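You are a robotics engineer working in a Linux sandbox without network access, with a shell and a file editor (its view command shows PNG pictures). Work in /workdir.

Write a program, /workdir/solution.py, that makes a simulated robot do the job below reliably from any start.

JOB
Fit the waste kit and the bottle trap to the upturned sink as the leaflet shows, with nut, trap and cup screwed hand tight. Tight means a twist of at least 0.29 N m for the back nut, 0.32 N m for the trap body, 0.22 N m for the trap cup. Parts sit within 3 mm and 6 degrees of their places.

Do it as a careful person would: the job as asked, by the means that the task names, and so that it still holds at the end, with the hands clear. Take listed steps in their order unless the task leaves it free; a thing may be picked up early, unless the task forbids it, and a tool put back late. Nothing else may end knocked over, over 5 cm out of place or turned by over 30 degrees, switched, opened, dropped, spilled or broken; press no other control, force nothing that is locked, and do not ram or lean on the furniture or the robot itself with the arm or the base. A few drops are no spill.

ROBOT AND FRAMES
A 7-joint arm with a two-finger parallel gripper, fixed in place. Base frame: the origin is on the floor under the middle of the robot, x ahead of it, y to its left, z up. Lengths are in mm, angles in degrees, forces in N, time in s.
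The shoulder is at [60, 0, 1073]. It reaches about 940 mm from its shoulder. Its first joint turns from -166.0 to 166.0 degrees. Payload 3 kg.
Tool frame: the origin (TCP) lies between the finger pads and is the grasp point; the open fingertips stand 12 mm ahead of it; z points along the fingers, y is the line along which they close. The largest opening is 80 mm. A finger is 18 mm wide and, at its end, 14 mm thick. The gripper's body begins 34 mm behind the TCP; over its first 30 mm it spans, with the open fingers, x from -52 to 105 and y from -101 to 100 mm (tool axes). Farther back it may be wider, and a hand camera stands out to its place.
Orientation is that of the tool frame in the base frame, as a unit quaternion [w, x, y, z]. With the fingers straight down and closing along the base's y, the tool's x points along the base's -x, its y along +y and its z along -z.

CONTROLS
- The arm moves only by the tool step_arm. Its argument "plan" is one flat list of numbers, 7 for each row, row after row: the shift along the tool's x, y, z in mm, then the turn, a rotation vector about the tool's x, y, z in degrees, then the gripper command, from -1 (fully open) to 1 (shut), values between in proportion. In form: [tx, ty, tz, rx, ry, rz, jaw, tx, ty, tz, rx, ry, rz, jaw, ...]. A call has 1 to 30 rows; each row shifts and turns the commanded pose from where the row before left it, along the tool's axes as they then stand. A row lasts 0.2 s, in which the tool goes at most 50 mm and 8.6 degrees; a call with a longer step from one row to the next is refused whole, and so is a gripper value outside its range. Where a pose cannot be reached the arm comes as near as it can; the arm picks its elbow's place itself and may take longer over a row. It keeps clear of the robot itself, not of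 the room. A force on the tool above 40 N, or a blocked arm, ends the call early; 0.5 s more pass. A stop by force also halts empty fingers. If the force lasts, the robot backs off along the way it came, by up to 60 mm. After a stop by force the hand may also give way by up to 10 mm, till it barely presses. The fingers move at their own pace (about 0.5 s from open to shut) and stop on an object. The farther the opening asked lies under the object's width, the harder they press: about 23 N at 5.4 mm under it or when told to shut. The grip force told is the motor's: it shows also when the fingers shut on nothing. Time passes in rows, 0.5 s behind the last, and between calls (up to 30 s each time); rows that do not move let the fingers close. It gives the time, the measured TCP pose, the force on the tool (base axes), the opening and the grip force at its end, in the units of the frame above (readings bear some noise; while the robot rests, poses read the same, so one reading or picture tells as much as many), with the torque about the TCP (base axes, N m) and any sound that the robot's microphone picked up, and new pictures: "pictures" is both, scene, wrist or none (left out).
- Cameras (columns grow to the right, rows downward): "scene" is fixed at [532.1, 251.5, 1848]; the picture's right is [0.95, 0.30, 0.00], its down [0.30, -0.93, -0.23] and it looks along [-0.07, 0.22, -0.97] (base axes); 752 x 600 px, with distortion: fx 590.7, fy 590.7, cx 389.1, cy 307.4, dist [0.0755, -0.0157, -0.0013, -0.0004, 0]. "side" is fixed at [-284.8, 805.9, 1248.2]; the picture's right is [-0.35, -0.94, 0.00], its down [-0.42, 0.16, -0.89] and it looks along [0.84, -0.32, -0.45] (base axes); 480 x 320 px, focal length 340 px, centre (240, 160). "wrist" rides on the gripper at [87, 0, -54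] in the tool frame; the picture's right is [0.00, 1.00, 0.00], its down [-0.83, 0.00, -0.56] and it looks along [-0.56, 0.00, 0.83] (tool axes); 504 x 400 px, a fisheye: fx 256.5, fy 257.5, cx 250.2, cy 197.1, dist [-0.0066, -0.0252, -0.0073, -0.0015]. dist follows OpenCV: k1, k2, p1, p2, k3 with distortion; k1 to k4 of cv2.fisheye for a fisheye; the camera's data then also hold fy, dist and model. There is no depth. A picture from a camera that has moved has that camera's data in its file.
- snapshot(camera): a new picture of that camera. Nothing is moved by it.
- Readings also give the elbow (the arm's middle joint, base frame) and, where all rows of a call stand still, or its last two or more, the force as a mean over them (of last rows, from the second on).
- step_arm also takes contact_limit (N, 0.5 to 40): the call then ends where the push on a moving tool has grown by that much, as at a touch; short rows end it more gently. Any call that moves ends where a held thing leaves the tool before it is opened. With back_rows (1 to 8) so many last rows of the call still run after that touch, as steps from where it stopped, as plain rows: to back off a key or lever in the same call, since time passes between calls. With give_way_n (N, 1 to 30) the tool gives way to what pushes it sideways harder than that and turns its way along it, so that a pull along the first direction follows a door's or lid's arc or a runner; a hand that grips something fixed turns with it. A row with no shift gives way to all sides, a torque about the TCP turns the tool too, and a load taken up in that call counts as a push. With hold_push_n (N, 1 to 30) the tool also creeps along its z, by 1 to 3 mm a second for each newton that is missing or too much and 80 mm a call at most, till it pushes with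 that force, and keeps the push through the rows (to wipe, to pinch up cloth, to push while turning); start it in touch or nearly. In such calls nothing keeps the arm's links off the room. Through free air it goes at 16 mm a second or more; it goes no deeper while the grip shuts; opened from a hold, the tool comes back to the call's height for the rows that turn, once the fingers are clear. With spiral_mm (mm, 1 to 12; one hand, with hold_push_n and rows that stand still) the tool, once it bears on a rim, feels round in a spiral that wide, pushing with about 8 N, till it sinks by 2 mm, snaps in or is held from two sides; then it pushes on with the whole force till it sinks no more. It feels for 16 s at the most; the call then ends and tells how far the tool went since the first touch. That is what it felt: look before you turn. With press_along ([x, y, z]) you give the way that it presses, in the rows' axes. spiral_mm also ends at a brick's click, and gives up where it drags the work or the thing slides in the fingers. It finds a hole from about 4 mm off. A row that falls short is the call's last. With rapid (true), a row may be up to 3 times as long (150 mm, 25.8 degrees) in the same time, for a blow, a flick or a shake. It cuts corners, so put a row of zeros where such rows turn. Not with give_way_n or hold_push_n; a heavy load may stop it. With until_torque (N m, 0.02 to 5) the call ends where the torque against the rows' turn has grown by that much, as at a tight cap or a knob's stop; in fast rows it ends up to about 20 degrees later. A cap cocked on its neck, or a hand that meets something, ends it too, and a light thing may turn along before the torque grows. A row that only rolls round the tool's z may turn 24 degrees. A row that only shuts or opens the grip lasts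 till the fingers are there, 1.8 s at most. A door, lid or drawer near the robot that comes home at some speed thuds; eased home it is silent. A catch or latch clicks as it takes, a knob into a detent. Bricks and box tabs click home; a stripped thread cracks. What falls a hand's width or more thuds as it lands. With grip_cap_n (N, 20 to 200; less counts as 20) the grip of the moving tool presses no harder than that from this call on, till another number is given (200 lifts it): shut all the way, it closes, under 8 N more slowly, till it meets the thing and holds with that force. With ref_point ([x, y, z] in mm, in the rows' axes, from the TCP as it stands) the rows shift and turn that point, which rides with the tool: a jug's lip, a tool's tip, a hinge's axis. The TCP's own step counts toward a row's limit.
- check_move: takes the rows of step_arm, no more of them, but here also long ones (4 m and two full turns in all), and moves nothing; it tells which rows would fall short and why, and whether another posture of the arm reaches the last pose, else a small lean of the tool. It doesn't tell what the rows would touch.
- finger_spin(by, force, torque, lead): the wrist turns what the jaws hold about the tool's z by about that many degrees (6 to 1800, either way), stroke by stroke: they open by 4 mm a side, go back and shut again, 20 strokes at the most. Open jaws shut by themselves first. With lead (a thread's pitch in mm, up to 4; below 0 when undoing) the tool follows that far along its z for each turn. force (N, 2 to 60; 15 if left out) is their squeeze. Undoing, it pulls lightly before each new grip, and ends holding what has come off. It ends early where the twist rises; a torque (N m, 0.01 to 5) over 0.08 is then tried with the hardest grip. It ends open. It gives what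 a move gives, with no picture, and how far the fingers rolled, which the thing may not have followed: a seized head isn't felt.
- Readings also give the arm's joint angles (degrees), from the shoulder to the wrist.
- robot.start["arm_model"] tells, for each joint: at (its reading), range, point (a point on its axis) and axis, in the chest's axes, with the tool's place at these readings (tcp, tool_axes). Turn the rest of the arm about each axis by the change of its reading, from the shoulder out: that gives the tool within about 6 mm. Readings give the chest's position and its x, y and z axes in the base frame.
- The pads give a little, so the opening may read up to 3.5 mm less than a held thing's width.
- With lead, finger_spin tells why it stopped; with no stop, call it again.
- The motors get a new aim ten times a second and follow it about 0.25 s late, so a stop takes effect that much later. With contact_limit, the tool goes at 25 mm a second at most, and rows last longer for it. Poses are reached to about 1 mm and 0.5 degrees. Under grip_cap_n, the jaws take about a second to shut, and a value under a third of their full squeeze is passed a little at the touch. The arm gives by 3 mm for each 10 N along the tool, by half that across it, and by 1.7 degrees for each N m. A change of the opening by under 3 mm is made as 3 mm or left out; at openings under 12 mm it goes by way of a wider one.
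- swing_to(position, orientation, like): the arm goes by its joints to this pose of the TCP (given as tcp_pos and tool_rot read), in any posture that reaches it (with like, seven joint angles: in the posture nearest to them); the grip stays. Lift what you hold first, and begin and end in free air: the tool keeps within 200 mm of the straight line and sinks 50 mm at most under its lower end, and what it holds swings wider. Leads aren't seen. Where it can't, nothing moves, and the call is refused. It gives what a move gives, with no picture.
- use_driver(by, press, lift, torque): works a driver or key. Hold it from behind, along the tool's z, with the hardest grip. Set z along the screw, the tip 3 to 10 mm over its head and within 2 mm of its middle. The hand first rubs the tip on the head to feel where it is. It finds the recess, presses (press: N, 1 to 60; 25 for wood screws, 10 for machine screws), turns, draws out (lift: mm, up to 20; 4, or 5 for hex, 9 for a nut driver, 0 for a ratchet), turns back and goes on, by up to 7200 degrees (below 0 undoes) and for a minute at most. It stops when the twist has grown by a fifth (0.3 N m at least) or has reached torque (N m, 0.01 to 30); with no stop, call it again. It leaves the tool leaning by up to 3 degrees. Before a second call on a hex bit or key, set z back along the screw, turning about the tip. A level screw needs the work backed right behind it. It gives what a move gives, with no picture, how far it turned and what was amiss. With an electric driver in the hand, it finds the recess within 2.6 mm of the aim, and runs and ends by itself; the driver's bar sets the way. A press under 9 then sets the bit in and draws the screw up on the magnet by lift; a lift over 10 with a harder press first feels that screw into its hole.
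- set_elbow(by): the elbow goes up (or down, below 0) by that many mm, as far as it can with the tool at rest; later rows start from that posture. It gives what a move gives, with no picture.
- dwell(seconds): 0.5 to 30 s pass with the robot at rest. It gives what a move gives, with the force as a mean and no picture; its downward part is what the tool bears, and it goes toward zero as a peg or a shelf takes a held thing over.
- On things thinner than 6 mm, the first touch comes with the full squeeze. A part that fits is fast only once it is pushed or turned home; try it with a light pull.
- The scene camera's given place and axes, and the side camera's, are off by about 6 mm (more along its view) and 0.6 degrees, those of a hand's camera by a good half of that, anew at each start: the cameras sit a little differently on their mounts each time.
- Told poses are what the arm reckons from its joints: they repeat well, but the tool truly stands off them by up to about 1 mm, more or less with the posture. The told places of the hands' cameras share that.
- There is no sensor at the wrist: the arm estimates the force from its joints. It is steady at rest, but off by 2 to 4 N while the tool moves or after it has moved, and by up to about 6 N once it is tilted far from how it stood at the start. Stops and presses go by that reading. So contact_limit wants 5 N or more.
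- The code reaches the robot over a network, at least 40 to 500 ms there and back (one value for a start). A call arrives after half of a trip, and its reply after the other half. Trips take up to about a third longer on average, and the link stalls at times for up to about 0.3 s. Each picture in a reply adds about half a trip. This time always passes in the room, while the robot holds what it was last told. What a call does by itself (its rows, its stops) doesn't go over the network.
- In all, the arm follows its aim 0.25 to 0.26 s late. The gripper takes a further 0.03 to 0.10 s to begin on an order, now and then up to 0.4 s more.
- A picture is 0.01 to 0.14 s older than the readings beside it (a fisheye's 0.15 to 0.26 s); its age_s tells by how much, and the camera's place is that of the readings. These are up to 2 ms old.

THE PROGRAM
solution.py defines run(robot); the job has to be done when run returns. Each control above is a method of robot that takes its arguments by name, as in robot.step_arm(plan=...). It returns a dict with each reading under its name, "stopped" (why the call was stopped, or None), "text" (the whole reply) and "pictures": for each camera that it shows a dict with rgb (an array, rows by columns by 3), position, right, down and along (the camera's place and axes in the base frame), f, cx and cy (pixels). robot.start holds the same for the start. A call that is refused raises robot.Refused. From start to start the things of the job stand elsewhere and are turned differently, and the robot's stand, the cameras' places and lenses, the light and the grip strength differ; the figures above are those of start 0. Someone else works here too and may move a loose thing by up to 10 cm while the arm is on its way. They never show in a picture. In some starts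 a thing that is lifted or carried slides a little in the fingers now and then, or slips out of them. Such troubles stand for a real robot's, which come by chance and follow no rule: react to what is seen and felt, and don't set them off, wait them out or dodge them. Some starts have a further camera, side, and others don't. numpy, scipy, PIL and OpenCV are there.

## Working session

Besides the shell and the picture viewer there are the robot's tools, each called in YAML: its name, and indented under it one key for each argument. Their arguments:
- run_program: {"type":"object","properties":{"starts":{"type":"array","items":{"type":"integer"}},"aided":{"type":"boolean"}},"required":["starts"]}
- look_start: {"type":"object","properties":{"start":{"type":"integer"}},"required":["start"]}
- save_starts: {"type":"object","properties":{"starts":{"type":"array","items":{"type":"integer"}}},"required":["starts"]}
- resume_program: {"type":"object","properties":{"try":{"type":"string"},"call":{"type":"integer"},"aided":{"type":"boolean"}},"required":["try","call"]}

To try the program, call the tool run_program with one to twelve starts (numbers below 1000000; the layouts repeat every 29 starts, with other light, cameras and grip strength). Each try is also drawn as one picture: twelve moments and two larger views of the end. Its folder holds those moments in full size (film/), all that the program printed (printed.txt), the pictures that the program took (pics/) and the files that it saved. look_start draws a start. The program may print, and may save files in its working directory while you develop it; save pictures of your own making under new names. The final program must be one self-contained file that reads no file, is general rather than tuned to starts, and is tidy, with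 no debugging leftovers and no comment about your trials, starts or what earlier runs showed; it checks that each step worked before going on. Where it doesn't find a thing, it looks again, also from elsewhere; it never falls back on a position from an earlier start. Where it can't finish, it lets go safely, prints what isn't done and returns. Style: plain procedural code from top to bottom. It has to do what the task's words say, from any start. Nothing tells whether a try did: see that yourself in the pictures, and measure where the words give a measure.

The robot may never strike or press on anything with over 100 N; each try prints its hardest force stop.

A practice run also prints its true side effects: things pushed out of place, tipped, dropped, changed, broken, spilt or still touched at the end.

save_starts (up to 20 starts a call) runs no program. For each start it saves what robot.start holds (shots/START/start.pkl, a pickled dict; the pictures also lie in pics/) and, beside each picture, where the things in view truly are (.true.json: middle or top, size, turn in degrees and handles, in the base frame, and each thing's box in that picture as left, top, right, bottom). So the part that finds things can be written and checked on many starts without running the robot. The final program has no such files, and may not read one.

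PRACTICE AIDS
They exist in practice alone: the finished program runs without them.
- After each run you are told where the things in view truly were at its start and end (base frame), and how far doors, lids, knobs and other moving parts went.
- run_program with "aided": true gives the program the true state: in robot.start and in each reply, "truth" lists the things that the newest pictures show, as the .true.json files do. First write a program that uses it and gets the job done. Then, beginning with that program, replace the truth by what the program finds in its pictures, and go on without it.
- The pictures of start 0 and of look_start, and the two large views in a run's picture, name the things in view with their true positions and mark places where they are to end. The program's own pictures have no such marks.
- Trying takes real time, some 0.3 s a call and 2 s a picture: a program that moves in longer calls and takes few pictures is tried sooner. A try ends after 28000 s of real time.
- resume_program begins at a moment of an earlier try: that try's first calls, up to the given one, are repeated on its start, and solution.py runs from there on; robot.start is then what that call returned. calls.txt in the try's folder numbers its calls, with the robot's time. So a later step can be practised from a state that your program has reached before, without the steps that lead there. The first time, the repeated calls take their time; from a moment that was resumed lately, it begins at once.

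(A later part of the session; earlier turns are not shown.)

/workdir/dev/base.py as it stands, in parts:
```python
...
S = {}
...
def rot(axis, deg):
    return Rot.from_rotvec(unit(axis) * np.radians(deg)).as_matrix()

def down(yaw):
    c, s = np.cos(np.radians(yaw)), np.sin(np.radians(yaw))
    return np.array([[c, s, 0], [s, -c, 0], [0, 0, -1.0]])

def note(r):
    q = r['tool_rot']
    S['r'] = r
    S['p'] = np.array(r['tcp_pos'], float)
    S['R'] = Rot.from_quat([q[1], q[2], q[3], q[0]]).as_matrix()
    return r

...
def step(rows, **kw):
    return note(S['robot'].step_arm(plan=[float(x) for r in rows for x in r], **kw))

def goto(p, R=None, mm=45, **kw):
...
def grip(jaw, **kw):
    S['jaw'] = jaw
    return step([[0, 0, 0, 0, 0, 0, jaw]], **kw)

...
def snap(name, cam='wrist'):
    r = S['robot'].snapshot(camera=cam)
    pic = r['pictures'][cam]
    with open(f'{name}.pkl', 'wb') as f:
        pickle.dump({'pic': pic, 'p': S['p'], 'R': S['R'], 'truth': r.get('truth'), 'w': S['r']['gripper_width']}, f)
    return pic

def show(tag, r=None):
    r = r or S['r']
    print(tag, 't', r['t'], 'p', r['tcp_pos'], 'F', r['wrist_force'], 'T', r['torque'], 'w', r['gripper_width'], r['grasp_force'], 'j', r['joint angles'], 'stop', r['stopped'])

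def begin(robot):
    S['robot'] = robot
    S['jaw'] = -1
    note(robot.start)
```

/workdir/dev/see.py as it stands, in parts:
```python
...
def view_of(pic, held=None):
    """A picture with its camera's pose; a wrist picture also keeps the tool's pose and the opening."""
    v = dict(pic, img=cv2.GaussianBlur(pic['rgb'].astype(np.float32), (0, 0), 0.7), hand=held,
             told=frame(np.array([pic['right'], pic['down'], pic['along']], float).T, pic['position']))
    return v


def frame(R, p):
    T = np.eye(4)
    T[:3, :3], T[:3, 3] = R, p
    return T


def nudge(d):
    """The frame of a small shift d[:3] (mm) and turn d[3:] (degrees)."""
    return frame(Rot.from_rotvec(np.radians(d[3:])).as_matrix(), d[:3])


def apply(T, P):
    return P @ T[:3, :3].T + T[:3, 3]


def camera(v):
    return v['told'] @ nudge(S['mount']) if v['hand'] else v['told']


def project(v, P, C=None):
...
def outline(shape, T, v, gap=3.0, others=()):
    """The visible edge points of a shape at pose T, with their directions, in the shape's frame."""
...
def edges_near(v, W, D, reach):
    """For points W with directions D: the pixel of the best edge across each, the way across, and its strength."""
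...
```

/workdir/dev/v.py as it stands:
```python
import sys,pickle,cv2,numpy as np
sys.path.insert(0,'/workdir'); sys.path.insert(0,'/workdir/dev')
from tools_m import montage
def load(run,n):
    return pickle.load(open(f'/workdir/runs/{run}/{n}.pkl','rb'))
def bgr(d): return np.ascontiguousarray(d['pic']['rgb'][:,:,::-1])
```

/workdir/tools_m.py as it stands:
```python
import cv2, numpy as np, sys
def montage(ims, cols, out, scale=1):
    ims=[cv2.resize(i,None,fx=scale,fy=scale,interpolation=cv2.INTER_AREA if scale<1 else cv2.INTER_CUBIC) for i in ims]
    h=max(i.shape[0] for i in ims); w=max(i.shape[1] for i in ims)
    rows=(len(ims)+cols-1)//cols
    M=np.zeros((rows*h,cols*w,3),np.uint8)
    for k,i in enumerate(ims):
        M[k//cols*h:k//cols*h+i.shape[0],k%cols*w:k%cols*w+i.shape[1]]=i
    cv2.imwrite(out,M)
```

View /workdir/tmp/a.png

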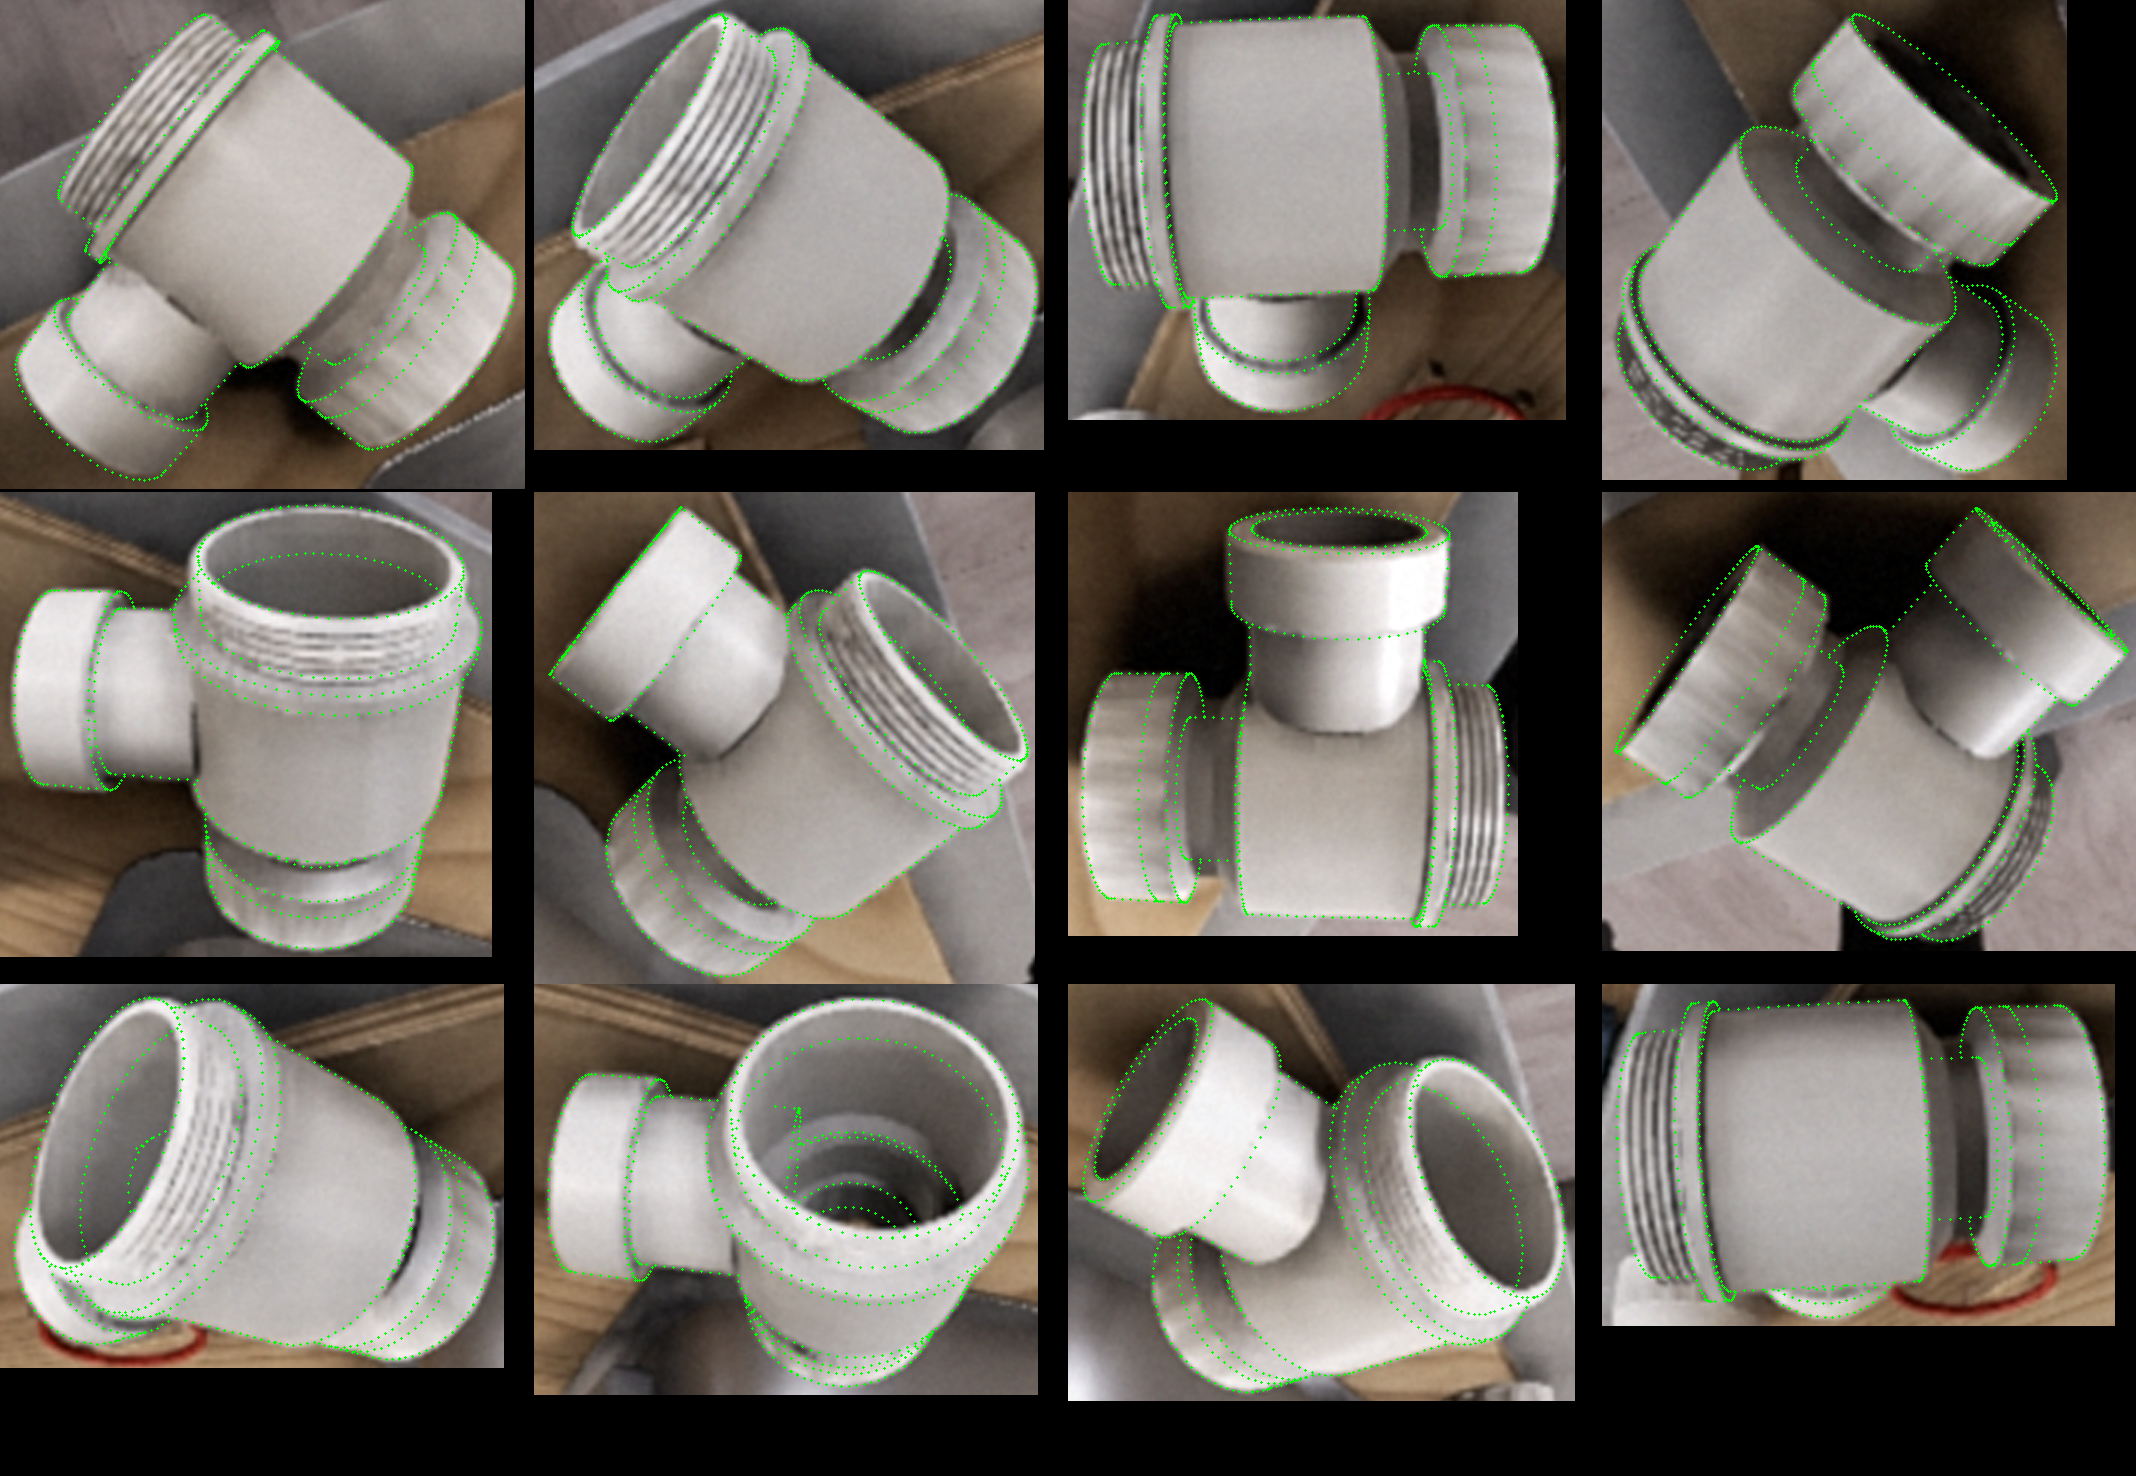

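View /workdir/tmp/b.png

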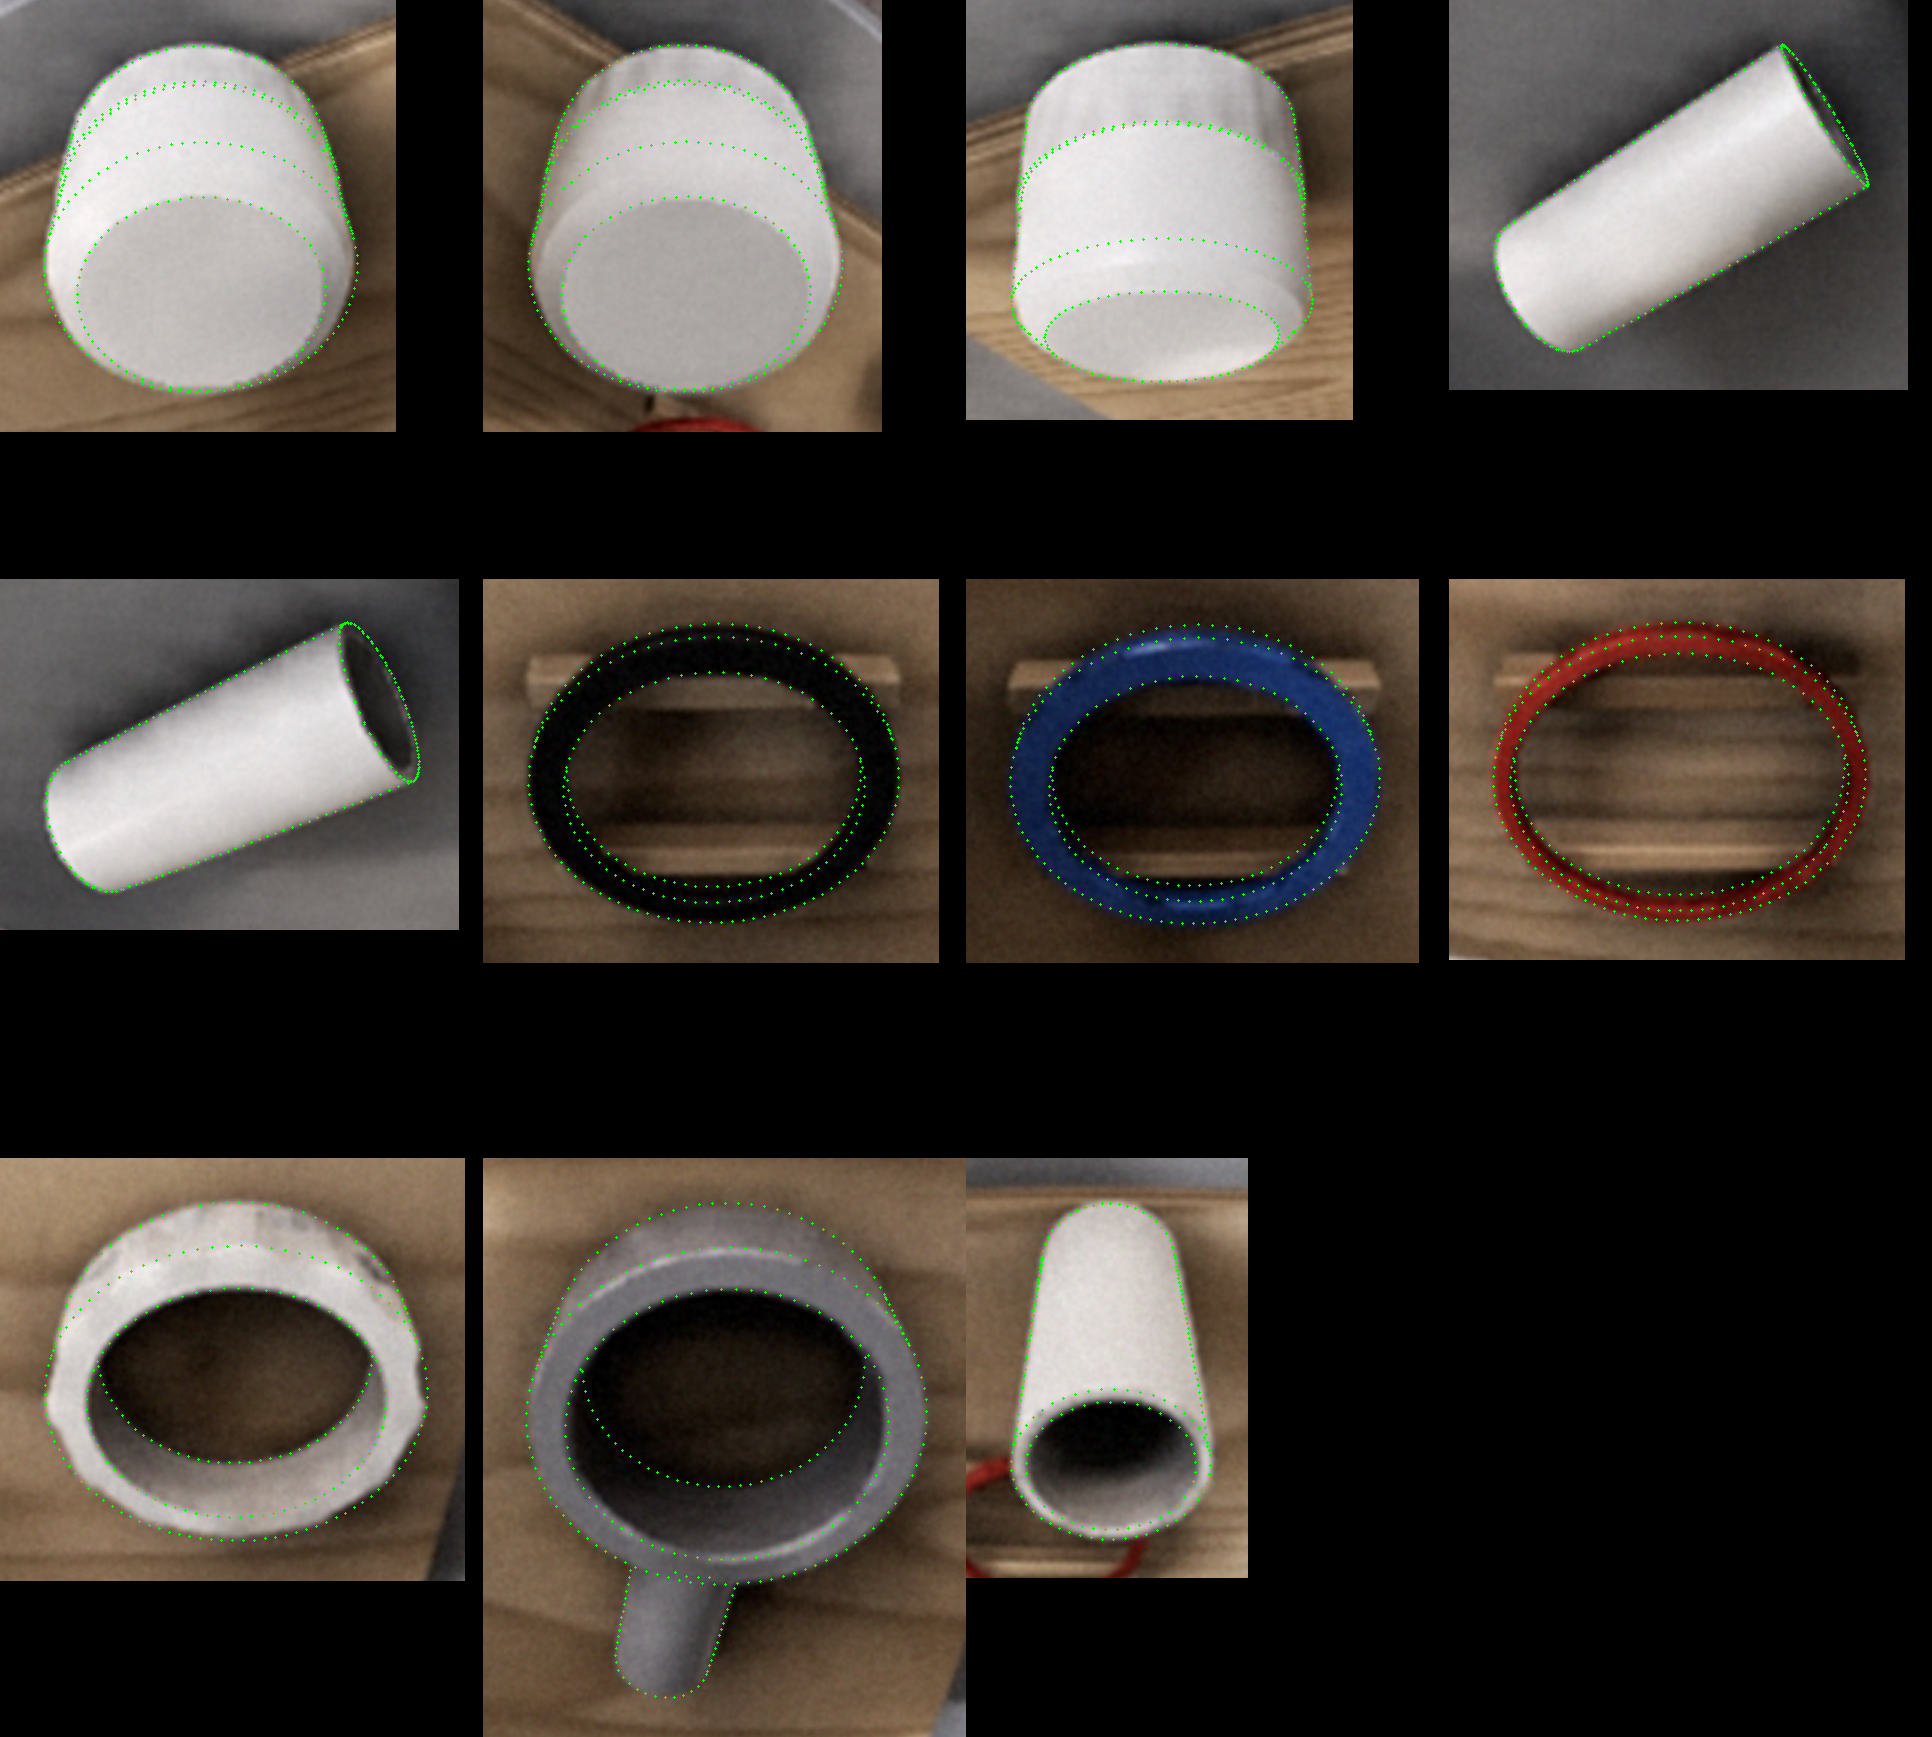

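```bash
cd /workdir
cat > dev/shapes.py <<'E'

EYE = np.eye(4)
ALONG_X = np.array([[0, 0, 1, 0], [0, 1, 0, 0], [-1, 0, 0, 0], [0, 0, 0, 1.0]])


def ring(inner, outer, height):
    return (EYE, [(inner, -height / 2), (outer, -height / 2), (outer, height / 2), (inner, height / 2), (inner, -height / 2)])


def branch(z, profile):
    return (ALONG_X + np.outer([0, 0, z, 0], [0, 0, 0, 1]), profile)


SHAPES = {
    'tail': [(EYE, [(43.6, 0), (35.6, 7), (23.4, 7), (23.4, 50.8), (19.8, 50.8), (19.8, 67), (16.6, 67), (16.6, 0)])],
    'rubber seal': [ring(24.4, 30.2, 3.6)],
    'overflow collar': [ring(24.4, 30.4, 20), branch(0, [(10, 29), (10, 65), (0, 65)])],
    'slip washer': [ring(24.2, 30.3, 3.8)],
    'back nut': [ring(24, 30.7, 14)],
    'trap body': [(EYE, [(20.5, -43.5), (26.9, -43.5), (26.9, -25.7), (21, -25.7), (21, -15.5), (28.9, -10.8), (28.9, 27.8), (30.8, 27.8),
                         (30.8, 31.7), (26, 31.7), (26, 43.5), (23.8, 43.5), (20.5, -43.5)]),
                  branch(8.1, [(18.5, 24), (18.5, 45.6), (22.1, 45.6), (22.1, 61.5), (17.6, 61.5), (17.6, 24)])],
    'dip tube': [ring(14, 16.4, 75)],
    'cup seal': [ring(27.6, 30.5, 3.2)],
    'trap cup': [(EYE, [(27, -25), (30.8, -25), (30, 19), (23, 25), (0, 25)])],
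}
E
cat >> dev/see.py <<'E'


def shifted(T, d):
    """The pose T shifted by d[:3] and turned about its own middle by d[3:], along the base's axes."""
    return frame(nudge(d)[:3, :3] @ T[:3, :3], T[:3, 3] + d[:3])


def fit(shape, T, views, slack, reaches=(8, 5, 3, 2, 1.5), others=(), mount=False):
    """Draws the shape's outline onto the edges in the pictures. Gives its pose and the share of the outline found."""
    sigma = np.r_[slack, [4, 4, 4, 0.4, 0.4, 0.4] if mount else []]
    total = np.r_[np.zeros(6), S['mount'] if mount else []]
    share = 0
    for reach in reaches:
        rows, miss, weight, seen = [], [], [], []
        for v in views:
            P, D = outline(shape, T, v, others=others)
            if len(P) < 8:
                continue
            W, C = apply(T, P), camera(v)
            goal, n, strength = edges_near(v, W, D @ T[:3, :3].T, reach)
            uv = project(v, W, C)
            moved = [project(v, apply(shifted(T, d), P), C) for d in 0.01 * np.eye(6)]
            if mount:
                moved += [project(v, W, C @ nudge(d)) for d in 0.01 * np.eye(6)]
            rows.append(((np.array(moved) - uv) * n).sum(2).T / 0.01)
            miss.append(((goal - uv) * n).sum(1))
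            weight.append(np.clip((strength - 4) / 20, 0, 1))
            seen.append((strength > 6) & (np.abs(miss[-1]) < 1))
        if not rows:
            return T, 0
        J, miss, weight = np.vstack(rows), np.concatenate(miss), np.concatenate(weight)
        d = np.zeros(len(sigma))
        for _ in range(6):
            w = 0.5 * weight / (1 + ((miss - J @ d) / (0.35 * reach)) ** 2) ** 2
            d = np.linalg.solve(J.T @ (J * w[:, None]) + np.diag(sigma ** -2.0), J.T @ (w * miss) - total / sigma ** 2)
        total += d
        T = shifted(T, d[:6])
        if mount:
            S['mount'] = total[6:].copy()
        share = np.concatenate(seen).mean()
    return T, share
E
cat > dev/dbg.py <<'E'

def tool():
    return frame(S['R'], S['p'])

def wrist(name=None):
    S['n'] = S.get('n', 0) + 1
    pic = snap(f"v{S['n']:03d}_{name}" if name else f"v{S['n']:03d}")
    return view_of(pic, (tool(), S['r']['gripper_width']))

def truth(name):
    r = S['robot'].snapshot(camera='wrist')
    for t in r.get('truth') or []:
        if t['name'] == name:
            print('   TRUE', name, t['centre'], t['yaw'], t['tilt'], t['foot_top_z'])
            return t
    print('   TRUE', name, 'not seen')

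def ps(T):
    z = T[:3, 2]
    return f"{np.round(T[:3, 3], 2)} z {np.round(z, 3)} yaw {np.degrees(np.arctan2(T[1, 0], T[0, 0])):.1f}"

def err(p, R):
    return np.round(S['p'] - p, 2), np.round(np.degrees(Rot.from_matrix(S['R'] @ R.T).as_rotvec()), 2)
E
cat > dev/e3.py <<'E'

def fine(p, R):
    for k in range(4):
        goto(p, R); print('   fine', *err(p, R), S['r']['wrist_force'], S['r']['stopped'])

def run(robot):
    np.set_printoptions(suppress=True, linewidth=200)
    begin(robot); S['mount'] = np.zeros(6)
    T = {t['name']: t for t in robot.start['truth']}
    c = np.array([459.5, 474, 852.])
    goto([c[0], c[1], 1050], down(225)); show('above')
    V = []
    for yaw, z in ((135, 965), (225, 945), (315, 965), (225, 1000)):
        goto([c[0], c[1], z], down(yaw)); show('cal'); V.append(wrist('tail'))
    tail, q = fit(SHAPES['tail'], frame(np.eye(3), c), V, [5, 5, .2, .01, .01, .01], (12, 10, 8, 6, 4, 3, 2, 2, 1.5), mount=True)
    print('tail', ps(tail), q, S['mount'].round(2))
    for k in range(3):
        step([[0, 0, 0, 0, 0, 0, -1]]); show('zero')
    for d in (0.3, 0.3, 0.3, 0.3, 0.3, -0.3, -0.3, -0.3, -0.3, -0.3, 1, 1, -1, -1):
        step([[d, 0, 0, 0, 0, 0, -1]]); print(d, S['p'], S['r']['wrist_force'])
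    fine(np.array([c[0] + 20, c[1], 1000]), down(225))
    n = 'rubber seal'
    p = np.array(T[n]['centre'])
    R = down(225)
    goto([p[0], p[1], 1000], R); goto(p + [0, 0, 50], R); show('over')
    P, q = fit(SHAPES[n], frame(np.eye(3), p), [wrist('seal')], [5, 5, .3, .1, .1, .01]); print(n, ps(P), q)
    fine(P[:3, 3] + [0, 0, 6], R)
    wrist('open')
    for w in (66, 62, 59, 56):
        grip(1 - w / 40); show(f'grip {w}')
        v = wrist(f'grip{w}')
    grip(1); show('shut'); wrist('shut')
    goto(S['p'] + [0, 0, 40]); show('lift')
    H, q = fit(SHAPES[n], frame(np.eye(3), S['p'] - [0, 0, 6]), [wrist('held')], [2, 2, 2, 5, 5, .01]); print('held', ps(np.linalg.inv(tool()) @ H), q)
    snap('side', 'side')
E
cat dev/base.py dev/shapes.py dev/see.py dev/dbg.py dev/e3.py > solution.py
```

```text
(no output)
```

run_program:
  starts: [6]
  aided: true

```text
start 6: the program ran to its end; ended at 53 s after 51 calls; force stops 0; side effects: ws seal is still touched; picture: runs/006_start6/film.png
truly, at the start (base frame, mm): rubber seal middle [219.0, 587.0, 762.0], turned -45.0 degrees; overflow collar middle [222.0, 817.0, 762.0], turned -158.0 degrees; slip washer middle [290.0, 658.0, 762.0], turned -45.0 degrees; dip tube middle [691.0, 160.0, 789.0], turned -57.0 degrees; cup seal middle [580.0, 227.0, 762.0], turned -45.0 degrees; back nut middle [147.0, 710.0, 759.0], turned 45.0 degrees; trap body middle [748.0, 269.0, 780.0], turned -164.0 degrees; trap cup middle [605.0, 128.0, 777.0], turned 52.0 degrees; upturned sink middle [462.0, 472.0, 835.0], turned -45.0 degrees; sink kit board middle [438.0, 453.0, 750.0], turned -45.0 degrees
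truly, at the end (base frame, mm): rubber seal middle [219.0, 587.0, 802.0], turned -45.0 degrees; overflow collar middle [222.0, 817.0, 762.0], turned -158.0 degrees; slip washer middle [290.0, 658.0, 762.0], turned -45.0 degrees; dip tube middle [691.0, 160.0, 789.0], turned -57.0 degrees; cup seal middle [580.0, 227.0, 762.0], turned -45.0 degrees; back nut middle [147.0, 710.0, 759.0], turned 45.0 degrees; trap body middle [748.0, 269.0, 780.0], turned -164.0 degrees; trap cup middle [605.0, 128.0, 777.0], turned 52.0 degrees; sink kit board middle [438.0, 453.0, 750.0], turned -45.0 degrees; upturned sink middle [462.0, 472.0, 835.0], turned -45.0 degrees; sink leaflet middle [608.0, 738.0, 873.0], turned -38.0 degrees
 [58.0, 16.5, -8.9, 107.6, 3.1, 56.3, 2.9] stop None
zero t 18.8 p [460.1, 473.2, 1000.1] F [0.2, -0.8, 0.1] T [-0.14, 0.04, -0.2] w 80.2 0.2 j [58.0, 16.5, -8.9, 107.6, 3.1, 56.3, 2.9] stop None
0.3 [ 460.1  473.2 1000.1] [0.2, -0.7, 0.2]
0.3 [459.  473.3 999.9] [0.4, -0.7, 0.9]
0.3 [459.  473.3 999.9] [0.3, -0.7, 0.8]
0.3 [459.  473.3 999.9] [0.3, -0.7, 0.9]
0.3 [459.  472.4 999.7] [0.3, -1.1, 1.4]
-0.3 [458.9 472.4 999.6] [0.3, -0.9, 1.7]
-0.3 [459.  473.3 999.7] [-0.1, -1.2, 1.4]
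-0.3 [459.  473.3 999.9] [-0.1, -1.1, 1.5]
-0.3 [459.  473.3 999.8] [0.0, -1.0, 1.6]
-0.3 [459.  473.3 999.8] [0.3, -1.1, 1.5]
1 [459.  473.3 999.8] [0.2, -1.2, 1.5]
1 [458.1 472.4 999.8] [0.4, -0.8, 1.7]
-1 [459.  472.4 999.9] [0.1, -0.6, 2.0]
-1 [ 459.   473.5 1000. ] [0.3, -1.1, 2.1]
   fine [ 0.8 -0.3 -0.3] [-0.11 -0.04 -0.23] [-0.1, -0.5, 1.0] None
   fine [-0.4  0.3  0. ] [-0.12 -0.3  -0.08] [-0.3, -0.6, 1.1] None
   fine [0.6 0.3 0.2] [0.42 0.18 0.39] [-0.9, -0.9, 1.0] None
   fine [-0.4  0.2  0. ] [-0.09  0.21 -0.08] [0.6, -0.7, 1.2] None
over t 39.1 p [219.5, 587.0, 811.2] F [-0.2, -0.6, 0.8] T [-0.08, -0.02, -0.19] w 80.2 0.0 j [74.0, 32.8, 0.8, 114.0, -0.5, 33.1, 29.9] stop None
rubber seal [219.09 587.09 761.81] z [0. 0. 1.] yaw -0.0 0.7041420118343196
   fine [ 0.51 -0.29  0.89] [-0.23 -0.34  0.18] [0.3, -0.6, -1.0] None
   fine [-0.19 -0.19 -0.11] [-0.15  0.06 -0.33] [0.3, 0.2, -0.4] None
   fine [ 0.01  0.51 -0.01] [0.36 0.03 0.18] [0.5, -0.1, -0.6] None
   fine [-0.09 -0.39 -0.01] [-0.19  0.17  0.18] [0.7, -0.1, -0.3] None
grip 66 t 44.6 p [219.0, 586.7, 767.8] F [0.6, -0.2, -0.1] T [0.04, 0.03, -0.18] w 66.1 0.1 j [73.9, 38.4, 0.9, 112.4, -0.8, 29.4, 30.1] stop None
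grip 62 t 46.3 p [219.0, 586.7, 767.8] F [0.6, -0.2, -0.1] T [0.03, 0.03, -0.19] w 61.9 0.0 j [73.9, 38.4, 0.9, 112.4, -0.8, 29.4, 30.1] stop None
grip 59 t 48.1 p [219.0, 586.7, 767.8] F [0.8, 0.1, -0.1] T [0.0, 0.04, -0.19] w 59.3 0.5 j [73.9, 38.4, 0.9, 112.4, -0.8, 29.4, 30.1] stop None
grip 56 t 49.3 p [219.0, 586.7, 767.8] F [0.5, -0.2, -0.2] T [0.04, 0.02, -0.19] w 54.3 1.5 j [73.9, 38.4, 0.9, 112.4, -0.8, 29.4, 30.1] stop None
shut t 50.9 p [219.0, 586.7, 767.8] F [0.4, 0.1, -0.1] T [0.03, 0.02, -0.19] w 27.7 22.6 j [73.9, 38.4, 0.9, 112.4, -0.8, 29.4, 30.1] stop None
lift t 52.1 p [218.7, 586.9, 807.8] F [0.2, -0.3, -0.2] T [-0.03, 0.03, -0.23] w 27.7 22.3 j [73.7, 33.2, 1.1, 113.8, -0.9, 33.2, 30.2] stop None
held [-0.74  0.37  5.02] z [ 0.01   0.028 -1.   ] yaw -134.9 0.2736842105263158
```

```bash
cd /workdir; R=$(ls runs | tail -1); echo $R; cat runs/$R/printed.txt | cut -c1-200 | head -38; python3 -c "
import sys,glob; sys.path.insert(0,'dev')
from v import *
fs=sorted(glob.glob('runs/$R/v*.pkl'))[5:]
print(fs)
montage([bgr(pickle.load(open(f,'rb')))[190:370,110:390] for f in [fs[0],fs[2],fs[3],fs[4],fs[5],fs[6]]],3,'tmp/a.png',2)
"
```

```text
006_start6
above t 2.2 p [459.9, 474.1, 1050.1] F [0.1, -0.2, 0.1] T [-0.02, 0.08, -0.14] w 80.2 0.0 j [59.6, 13.6, -10.7, 104.1, 2.9, 62.5, 2.9] stop None
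cal t 5.3 p [459.8, 473.7, 964.7] F [-1.2, -1.5, 2.6] T [0.06, -0.24, -0.18] w 80.2 0.1 j [69.1, 20.1, -20.8, 109.3, 8.8, 52.3, 89.4] stop None
cal t 8.8 p [459.2, 473.9, 946.2] F [0.8, -0.6, 0.9] T [0.14, 0.05, -0.16] w 80.2 0.1 j [57.8, 20.3, -8.4, 110.7, 3.5, 48.9, 2.3] stop None
cal t 12.2 p [459.6, 473.5, 965.2] F [0.5, -1.2, -0.7] T [-0.13, 0.01, -0.2] w 80.2 0.0 j [47.0, 18.7, 3.0, 109.7, -1.1, 51.6, -84.8] stop None
cal t 15.6 p [460.1, 473.1, 1000.1] F [0.1, -0.6, 0.0] T [-0.13, 0.02, -0.2] w 80.2 0.0 j [58.0, 16.5, -8.9, 107.7, 3.2, 56.3, 3.1] stop None
tail [459.64 474.11 852.01] z [-0.  0.  1.] yaw 0.0 0.693069306930693 [-2.54 -2.92  1.8   0.01 -0.16 -0.05]
zero t 16.9 p [460.1, 473.2, 1000.1] F [0.2, -0.8, 0.3] T [-0.12, 0.04, -0.19] w 80.2 0.0 j [58.0, 16.5, -8.9, 107.6, 3.1, 56.3, 2.9] stop None
zero t 17.9 p [460.2, 473.2, 1000.1] F [0.2, -0.8, 0.4] T [-0.12, 0.03, -0.19] w 80.2 0.0 j [58.0, 16.5, -8.9, 107.6, 3.1, 56.3, 2.9] stop None
zero t 18.8 p [460.1, 473.2, 1000.1] F [0.2, -0.8, 0.1] T [-0.14, 0.04, -0.2] w 80.2 0.2 j [58.0, 16.5, -8.9, 107.6, 3.1, 56.3, 2.9] stop None
0.3 [ 460.1  473.2 1000.1] [0.2, -0.7, 0.2]
0.3 [459.  473.3 999.9] [0.4, -0.7, 0.9]
0.3 [459.  473.3 999.9] [0.3, -0.7, 0.8]
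0.3 [459.  473.3 999.9] [0.3, -0.7, 0.9]
0.3 [459.  472.4 999.7] [0.3, -1.1, 1.4]
-0.3 [458.9 472.4 999.6] [0.3, -0.9, 1.7]
-0.3 [459.  473.3 999.7] [-0.1, -1.2, 1.4]
-0.3 [459.  473.3 999.9] [-0.1, -1.1, 1.5]
-0.3 [459.  473.3 999.8] [0.0, -1.0, 1.6]
-0.3 [459.  473.3 999.8] [0.3, -1.1, 1.5]
1 [459.  473.3 999.8] [0.2, -1.2, 1.5]
1 [458.1 472.4 999.8] [0.4, -0.8, 1.7]
-1 [459.  472.4 999.9] [0.1, -0.6, 2.0]
-1 [ 459.   473.5 1000. ] [0.3, -1.1, 2.1]
   fine [ 0.8 -0.3 -0.3] [-0.11 -0.04 -0.23] [-0.1, -0.5, 1.0] None
   fine [-0.4  0.3  0. ] [-0.12 -0.3  -0.08] [-0.3, -0.6, 1.1] None
   fine [0.6 0.3 0.2] [0.42 0.18 0.39] [-0.9, -0.9, 1.0] None
   fine [-0.4  0.2  0. ] [-0.09  0.21 -0.08] [0.6, -0.7, 1.2] None
over t 39.1 p [219.5, 587.0, 811.2] F [-0.2, -0.6, 0.8] T [-0.08, -0.02, -0.19] w 80.2 0.0 j [74.0, 32.8, 0.8, 114.0, -0.5, 33.1, 29.9] stop None
rubber seal [219.09 587.09 761.81] z [0. 0. 1.] yaw -0.0 0.7041420118343196
   fine [ 0.51 -0.29  0.89] [-0.23 -0.34  0.18] [0.3, -0.6, -1.0] None
   fine [-0.19 -0.19 -0.11] [-0.15  0.06 -0.33] [0.3, 0.2, -0.4] None
   fine [ 0.01  0.51 -0.01] [0.36 0.03 0.18] [0.5, -0.1, -0.6] None
   fine [-0.09 -0.39 -0.01] [-0.19  0.17  0.18] [0.7, -0.1, -0.3] None
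grip 66 t 44.6 p [219.0, 586.7, 767.8] F [0.6, -0.2, -0.1] T [0.04, 0.03, -0.18] w 66.1 0.1 j [73.9, 38.4, 0.9, 112.4, -0.8, 29.4, 30.1] stop None
grip 62 t 46.3 p [219.0, 586.7, 767.8] F [0.6, -0.2, -0.1] T [0.03, 0.03, -0.19] w 61.9 0.0 j [73.9, 38.4, 0.9, 112.4, -0.8, 29.4, 30.1] stop None
grip 59 t 48.1 p [219.0, 586.7, 767.8] F [0.8, 0.1, -0.1] T [0.0, 0.04, -0.19] w 59.3 0.5 j [73.9, 38.4, 0.9, 112.4, -0.8, 29.4, 30.1] stop None
grip 56 t 49.3 p [219.0, 586.7, 767.8] F [0.5, -0.2, -0.2] T [0.04, 0.02, -0.19] w 54.3 1.5 j [73.9, 38.4, 0.9, 112.4, -0.8, 29.4, 30.1] stop None
shut t 50.9 p [219.0, 586.7, 767.8] F [0.4, 0.1, -0.1] T [0.03, 0.02, -0.19] w 27.7 22.6 j [73.9, 38.4, 0.9, 112.4, -0.8, 29.4, 30.1] stop None
['runs/006_start6/v006_open.pkl', 'runs/006_start6/v007_grip66.pkl', 'runs/006_start6/v008_grip62.pkl', 'runs/006_start6/v009_grip59.pkl', 'runs/006_start6/v010_grip56.pkl', 'runs/006_start6/v011_shut.pkl', 'runs/006_start6/v012_held.pkl']
```

View /workdir/tmp/a.png

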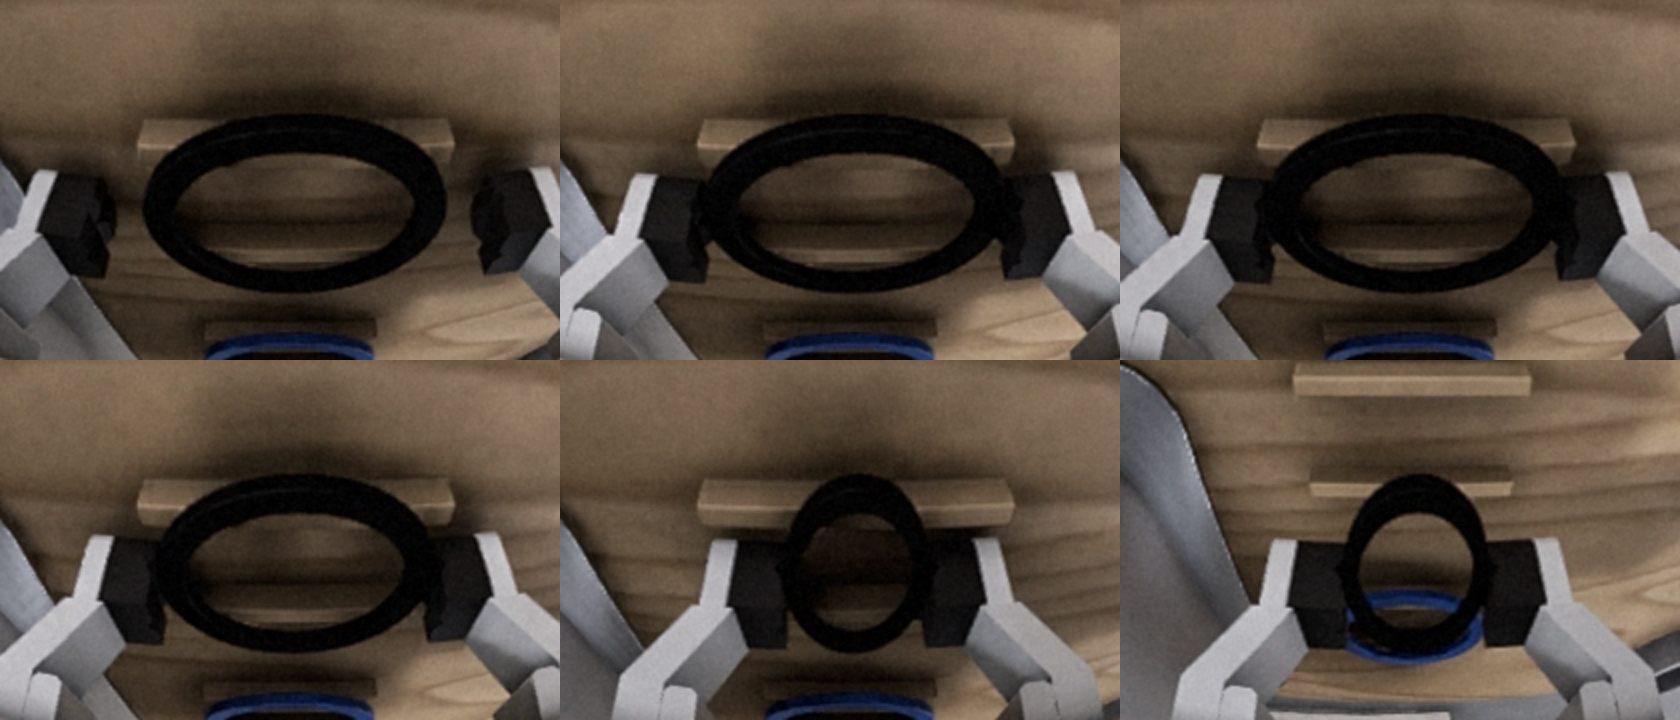

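```bash
cd /workdir
cat >> dev/dbg.py <<'E'

def fine(p, R, tol=0.45):
    for k in range(6):
        goto(p, R)
        e, a = err(p, R)
        if np.linalg.norm(e) < tol and np.linalg.norm(a) < 0.5: break
    print('   fine', k, e, a)

def jaw(w):
    return grip(1 - w / 40)

def extra(r):
    return [l for l in r['text'].split('\n') if l.split(':')[0] not in ('t', 'tcp_pos', 'tool_rot', 'wrist_force', 'torque', 'gripper_width', 'grasp_force', 'joint angles', 'elbow', 'chest position', 'chest axes')]

def calib(c):
    goto([c[0], c[1], 1050], down(225))
    V = []
    for yaw, z in ((135, 965), (225, 945), (315, 965), (225, 1000)):
        goto([c[0], c[1], z], down(yaw)); V.append(wrist('tail'))
    tail, q = fit(SHAPES['tail'], frame(np.eye(3), c), V, [5, 5, .2, .01, .01, .01], (12, 10, 8, 6, 4, 3, 2, 2, 1.5), mount=True)
    print('tail', ps(tail), q, S['mount'].round(2))
    return tail
E
cat > dev/e4.py <<'E'

def take(n, p, yaw, R, ahead, w):
    goto([S['p'][0], S['p'][1], 1000])
    goto([p[0], p[1] - 40, 940], R); goto(p + [0, 0, 50], R); show('over')
    P, q = fit(SHAPES[n], frame(rot([0, 0, 1], yaw), p), [wrist('look')], [5, 5, .3, .1, .1, 3]); print(n, ps(P), q)
    fine(P[:3, 3] + [0, 0, ahead], R)
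    G = np.linalg.inv(tool()) @ P
    jaw(66); jaw(w); show('grip')
    goto(S['p'] + [0, 0, 40])
    H, q = fit(SHAPES[n], tool() @ G, [wrist('held')], [2, 2, 2, 3, 3, 3]); H = np.linalg.inv(tool()) @ H
    print('held', ps(H), q, 'expected', ps(G))
    goto([p[0], p[1] - 40, 960])
    return H

def run(robot):
    np.set_printoptions(suppress=True, linewidth=200)
    begin(robot); S['mount'] = np.zeros(6)
    T = {t['name']: t for t in robot.start['truth']}
    c = np.array([459.5, 474, 852.])
    tail = calib(c); c = tail[:3, 3]
    for n, ahead, w, zend in (('rubber seal', 6, 58.7, 881), ('overflow collar', 11, 0, 877), ('slip washer', 6, 58.7, 888), ('back nut', 8, 0, 895)):
        p = np.array(T[n]['centre']); yaw = T[n]['yaw']; R = down(225); Rp = down(225)
        if 'collar' in n:
            p = p - rot([0, 0, 1], yaw) @ [17.4, 0, 0]; R = down(yaw); Rp = down(315)
        H = take(n, p, yaw, R, ahead, w)
        off = Rp @ H[:3, 3]
        goto(np.r_[c[:2], 945] - off, Rp); fine(np.r_[c[:2], 935] - off, Rp)
        v = wrist('above')
        A, q = fit(SHAPES[n], tool() @ H, [v], [2, 2, 2, 3, 3, 3]); B, q2 = fit(SHAPES['tail'], tail, [v], [2, 2, .2, .01, .01, .01], others=[(SHAPES[n], A)])
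        print('above', ps(A), q, ps(B), q2)
        fine(np.r_[c[:2], 914 + (8 if 'collar' in n else 4)] - off, Rp); show('around')
        r = goto(np.r_[c[:2], zend] - off, Rp, mm=4, contact_limit=8); show('down'); print(extra(r))
        wrist('down'); truth(n)
        if n == 'back nut': break
        jaw(70); show('open')
        goto([c[0], c[1], 950]); wrist('after'); truth(n)
    for k in range(8):
        r = note(robot.finger_spin(by=360, force=15, torque=0.4, lead=2)); show('spin'); print(extra(r)); truth(n)
        wrist('spun')
E
cat dev/base.py dev/shapes.py dev/see.py dev/dbg.py dev/e4.py > solution.py
```

```text
(no output)
```

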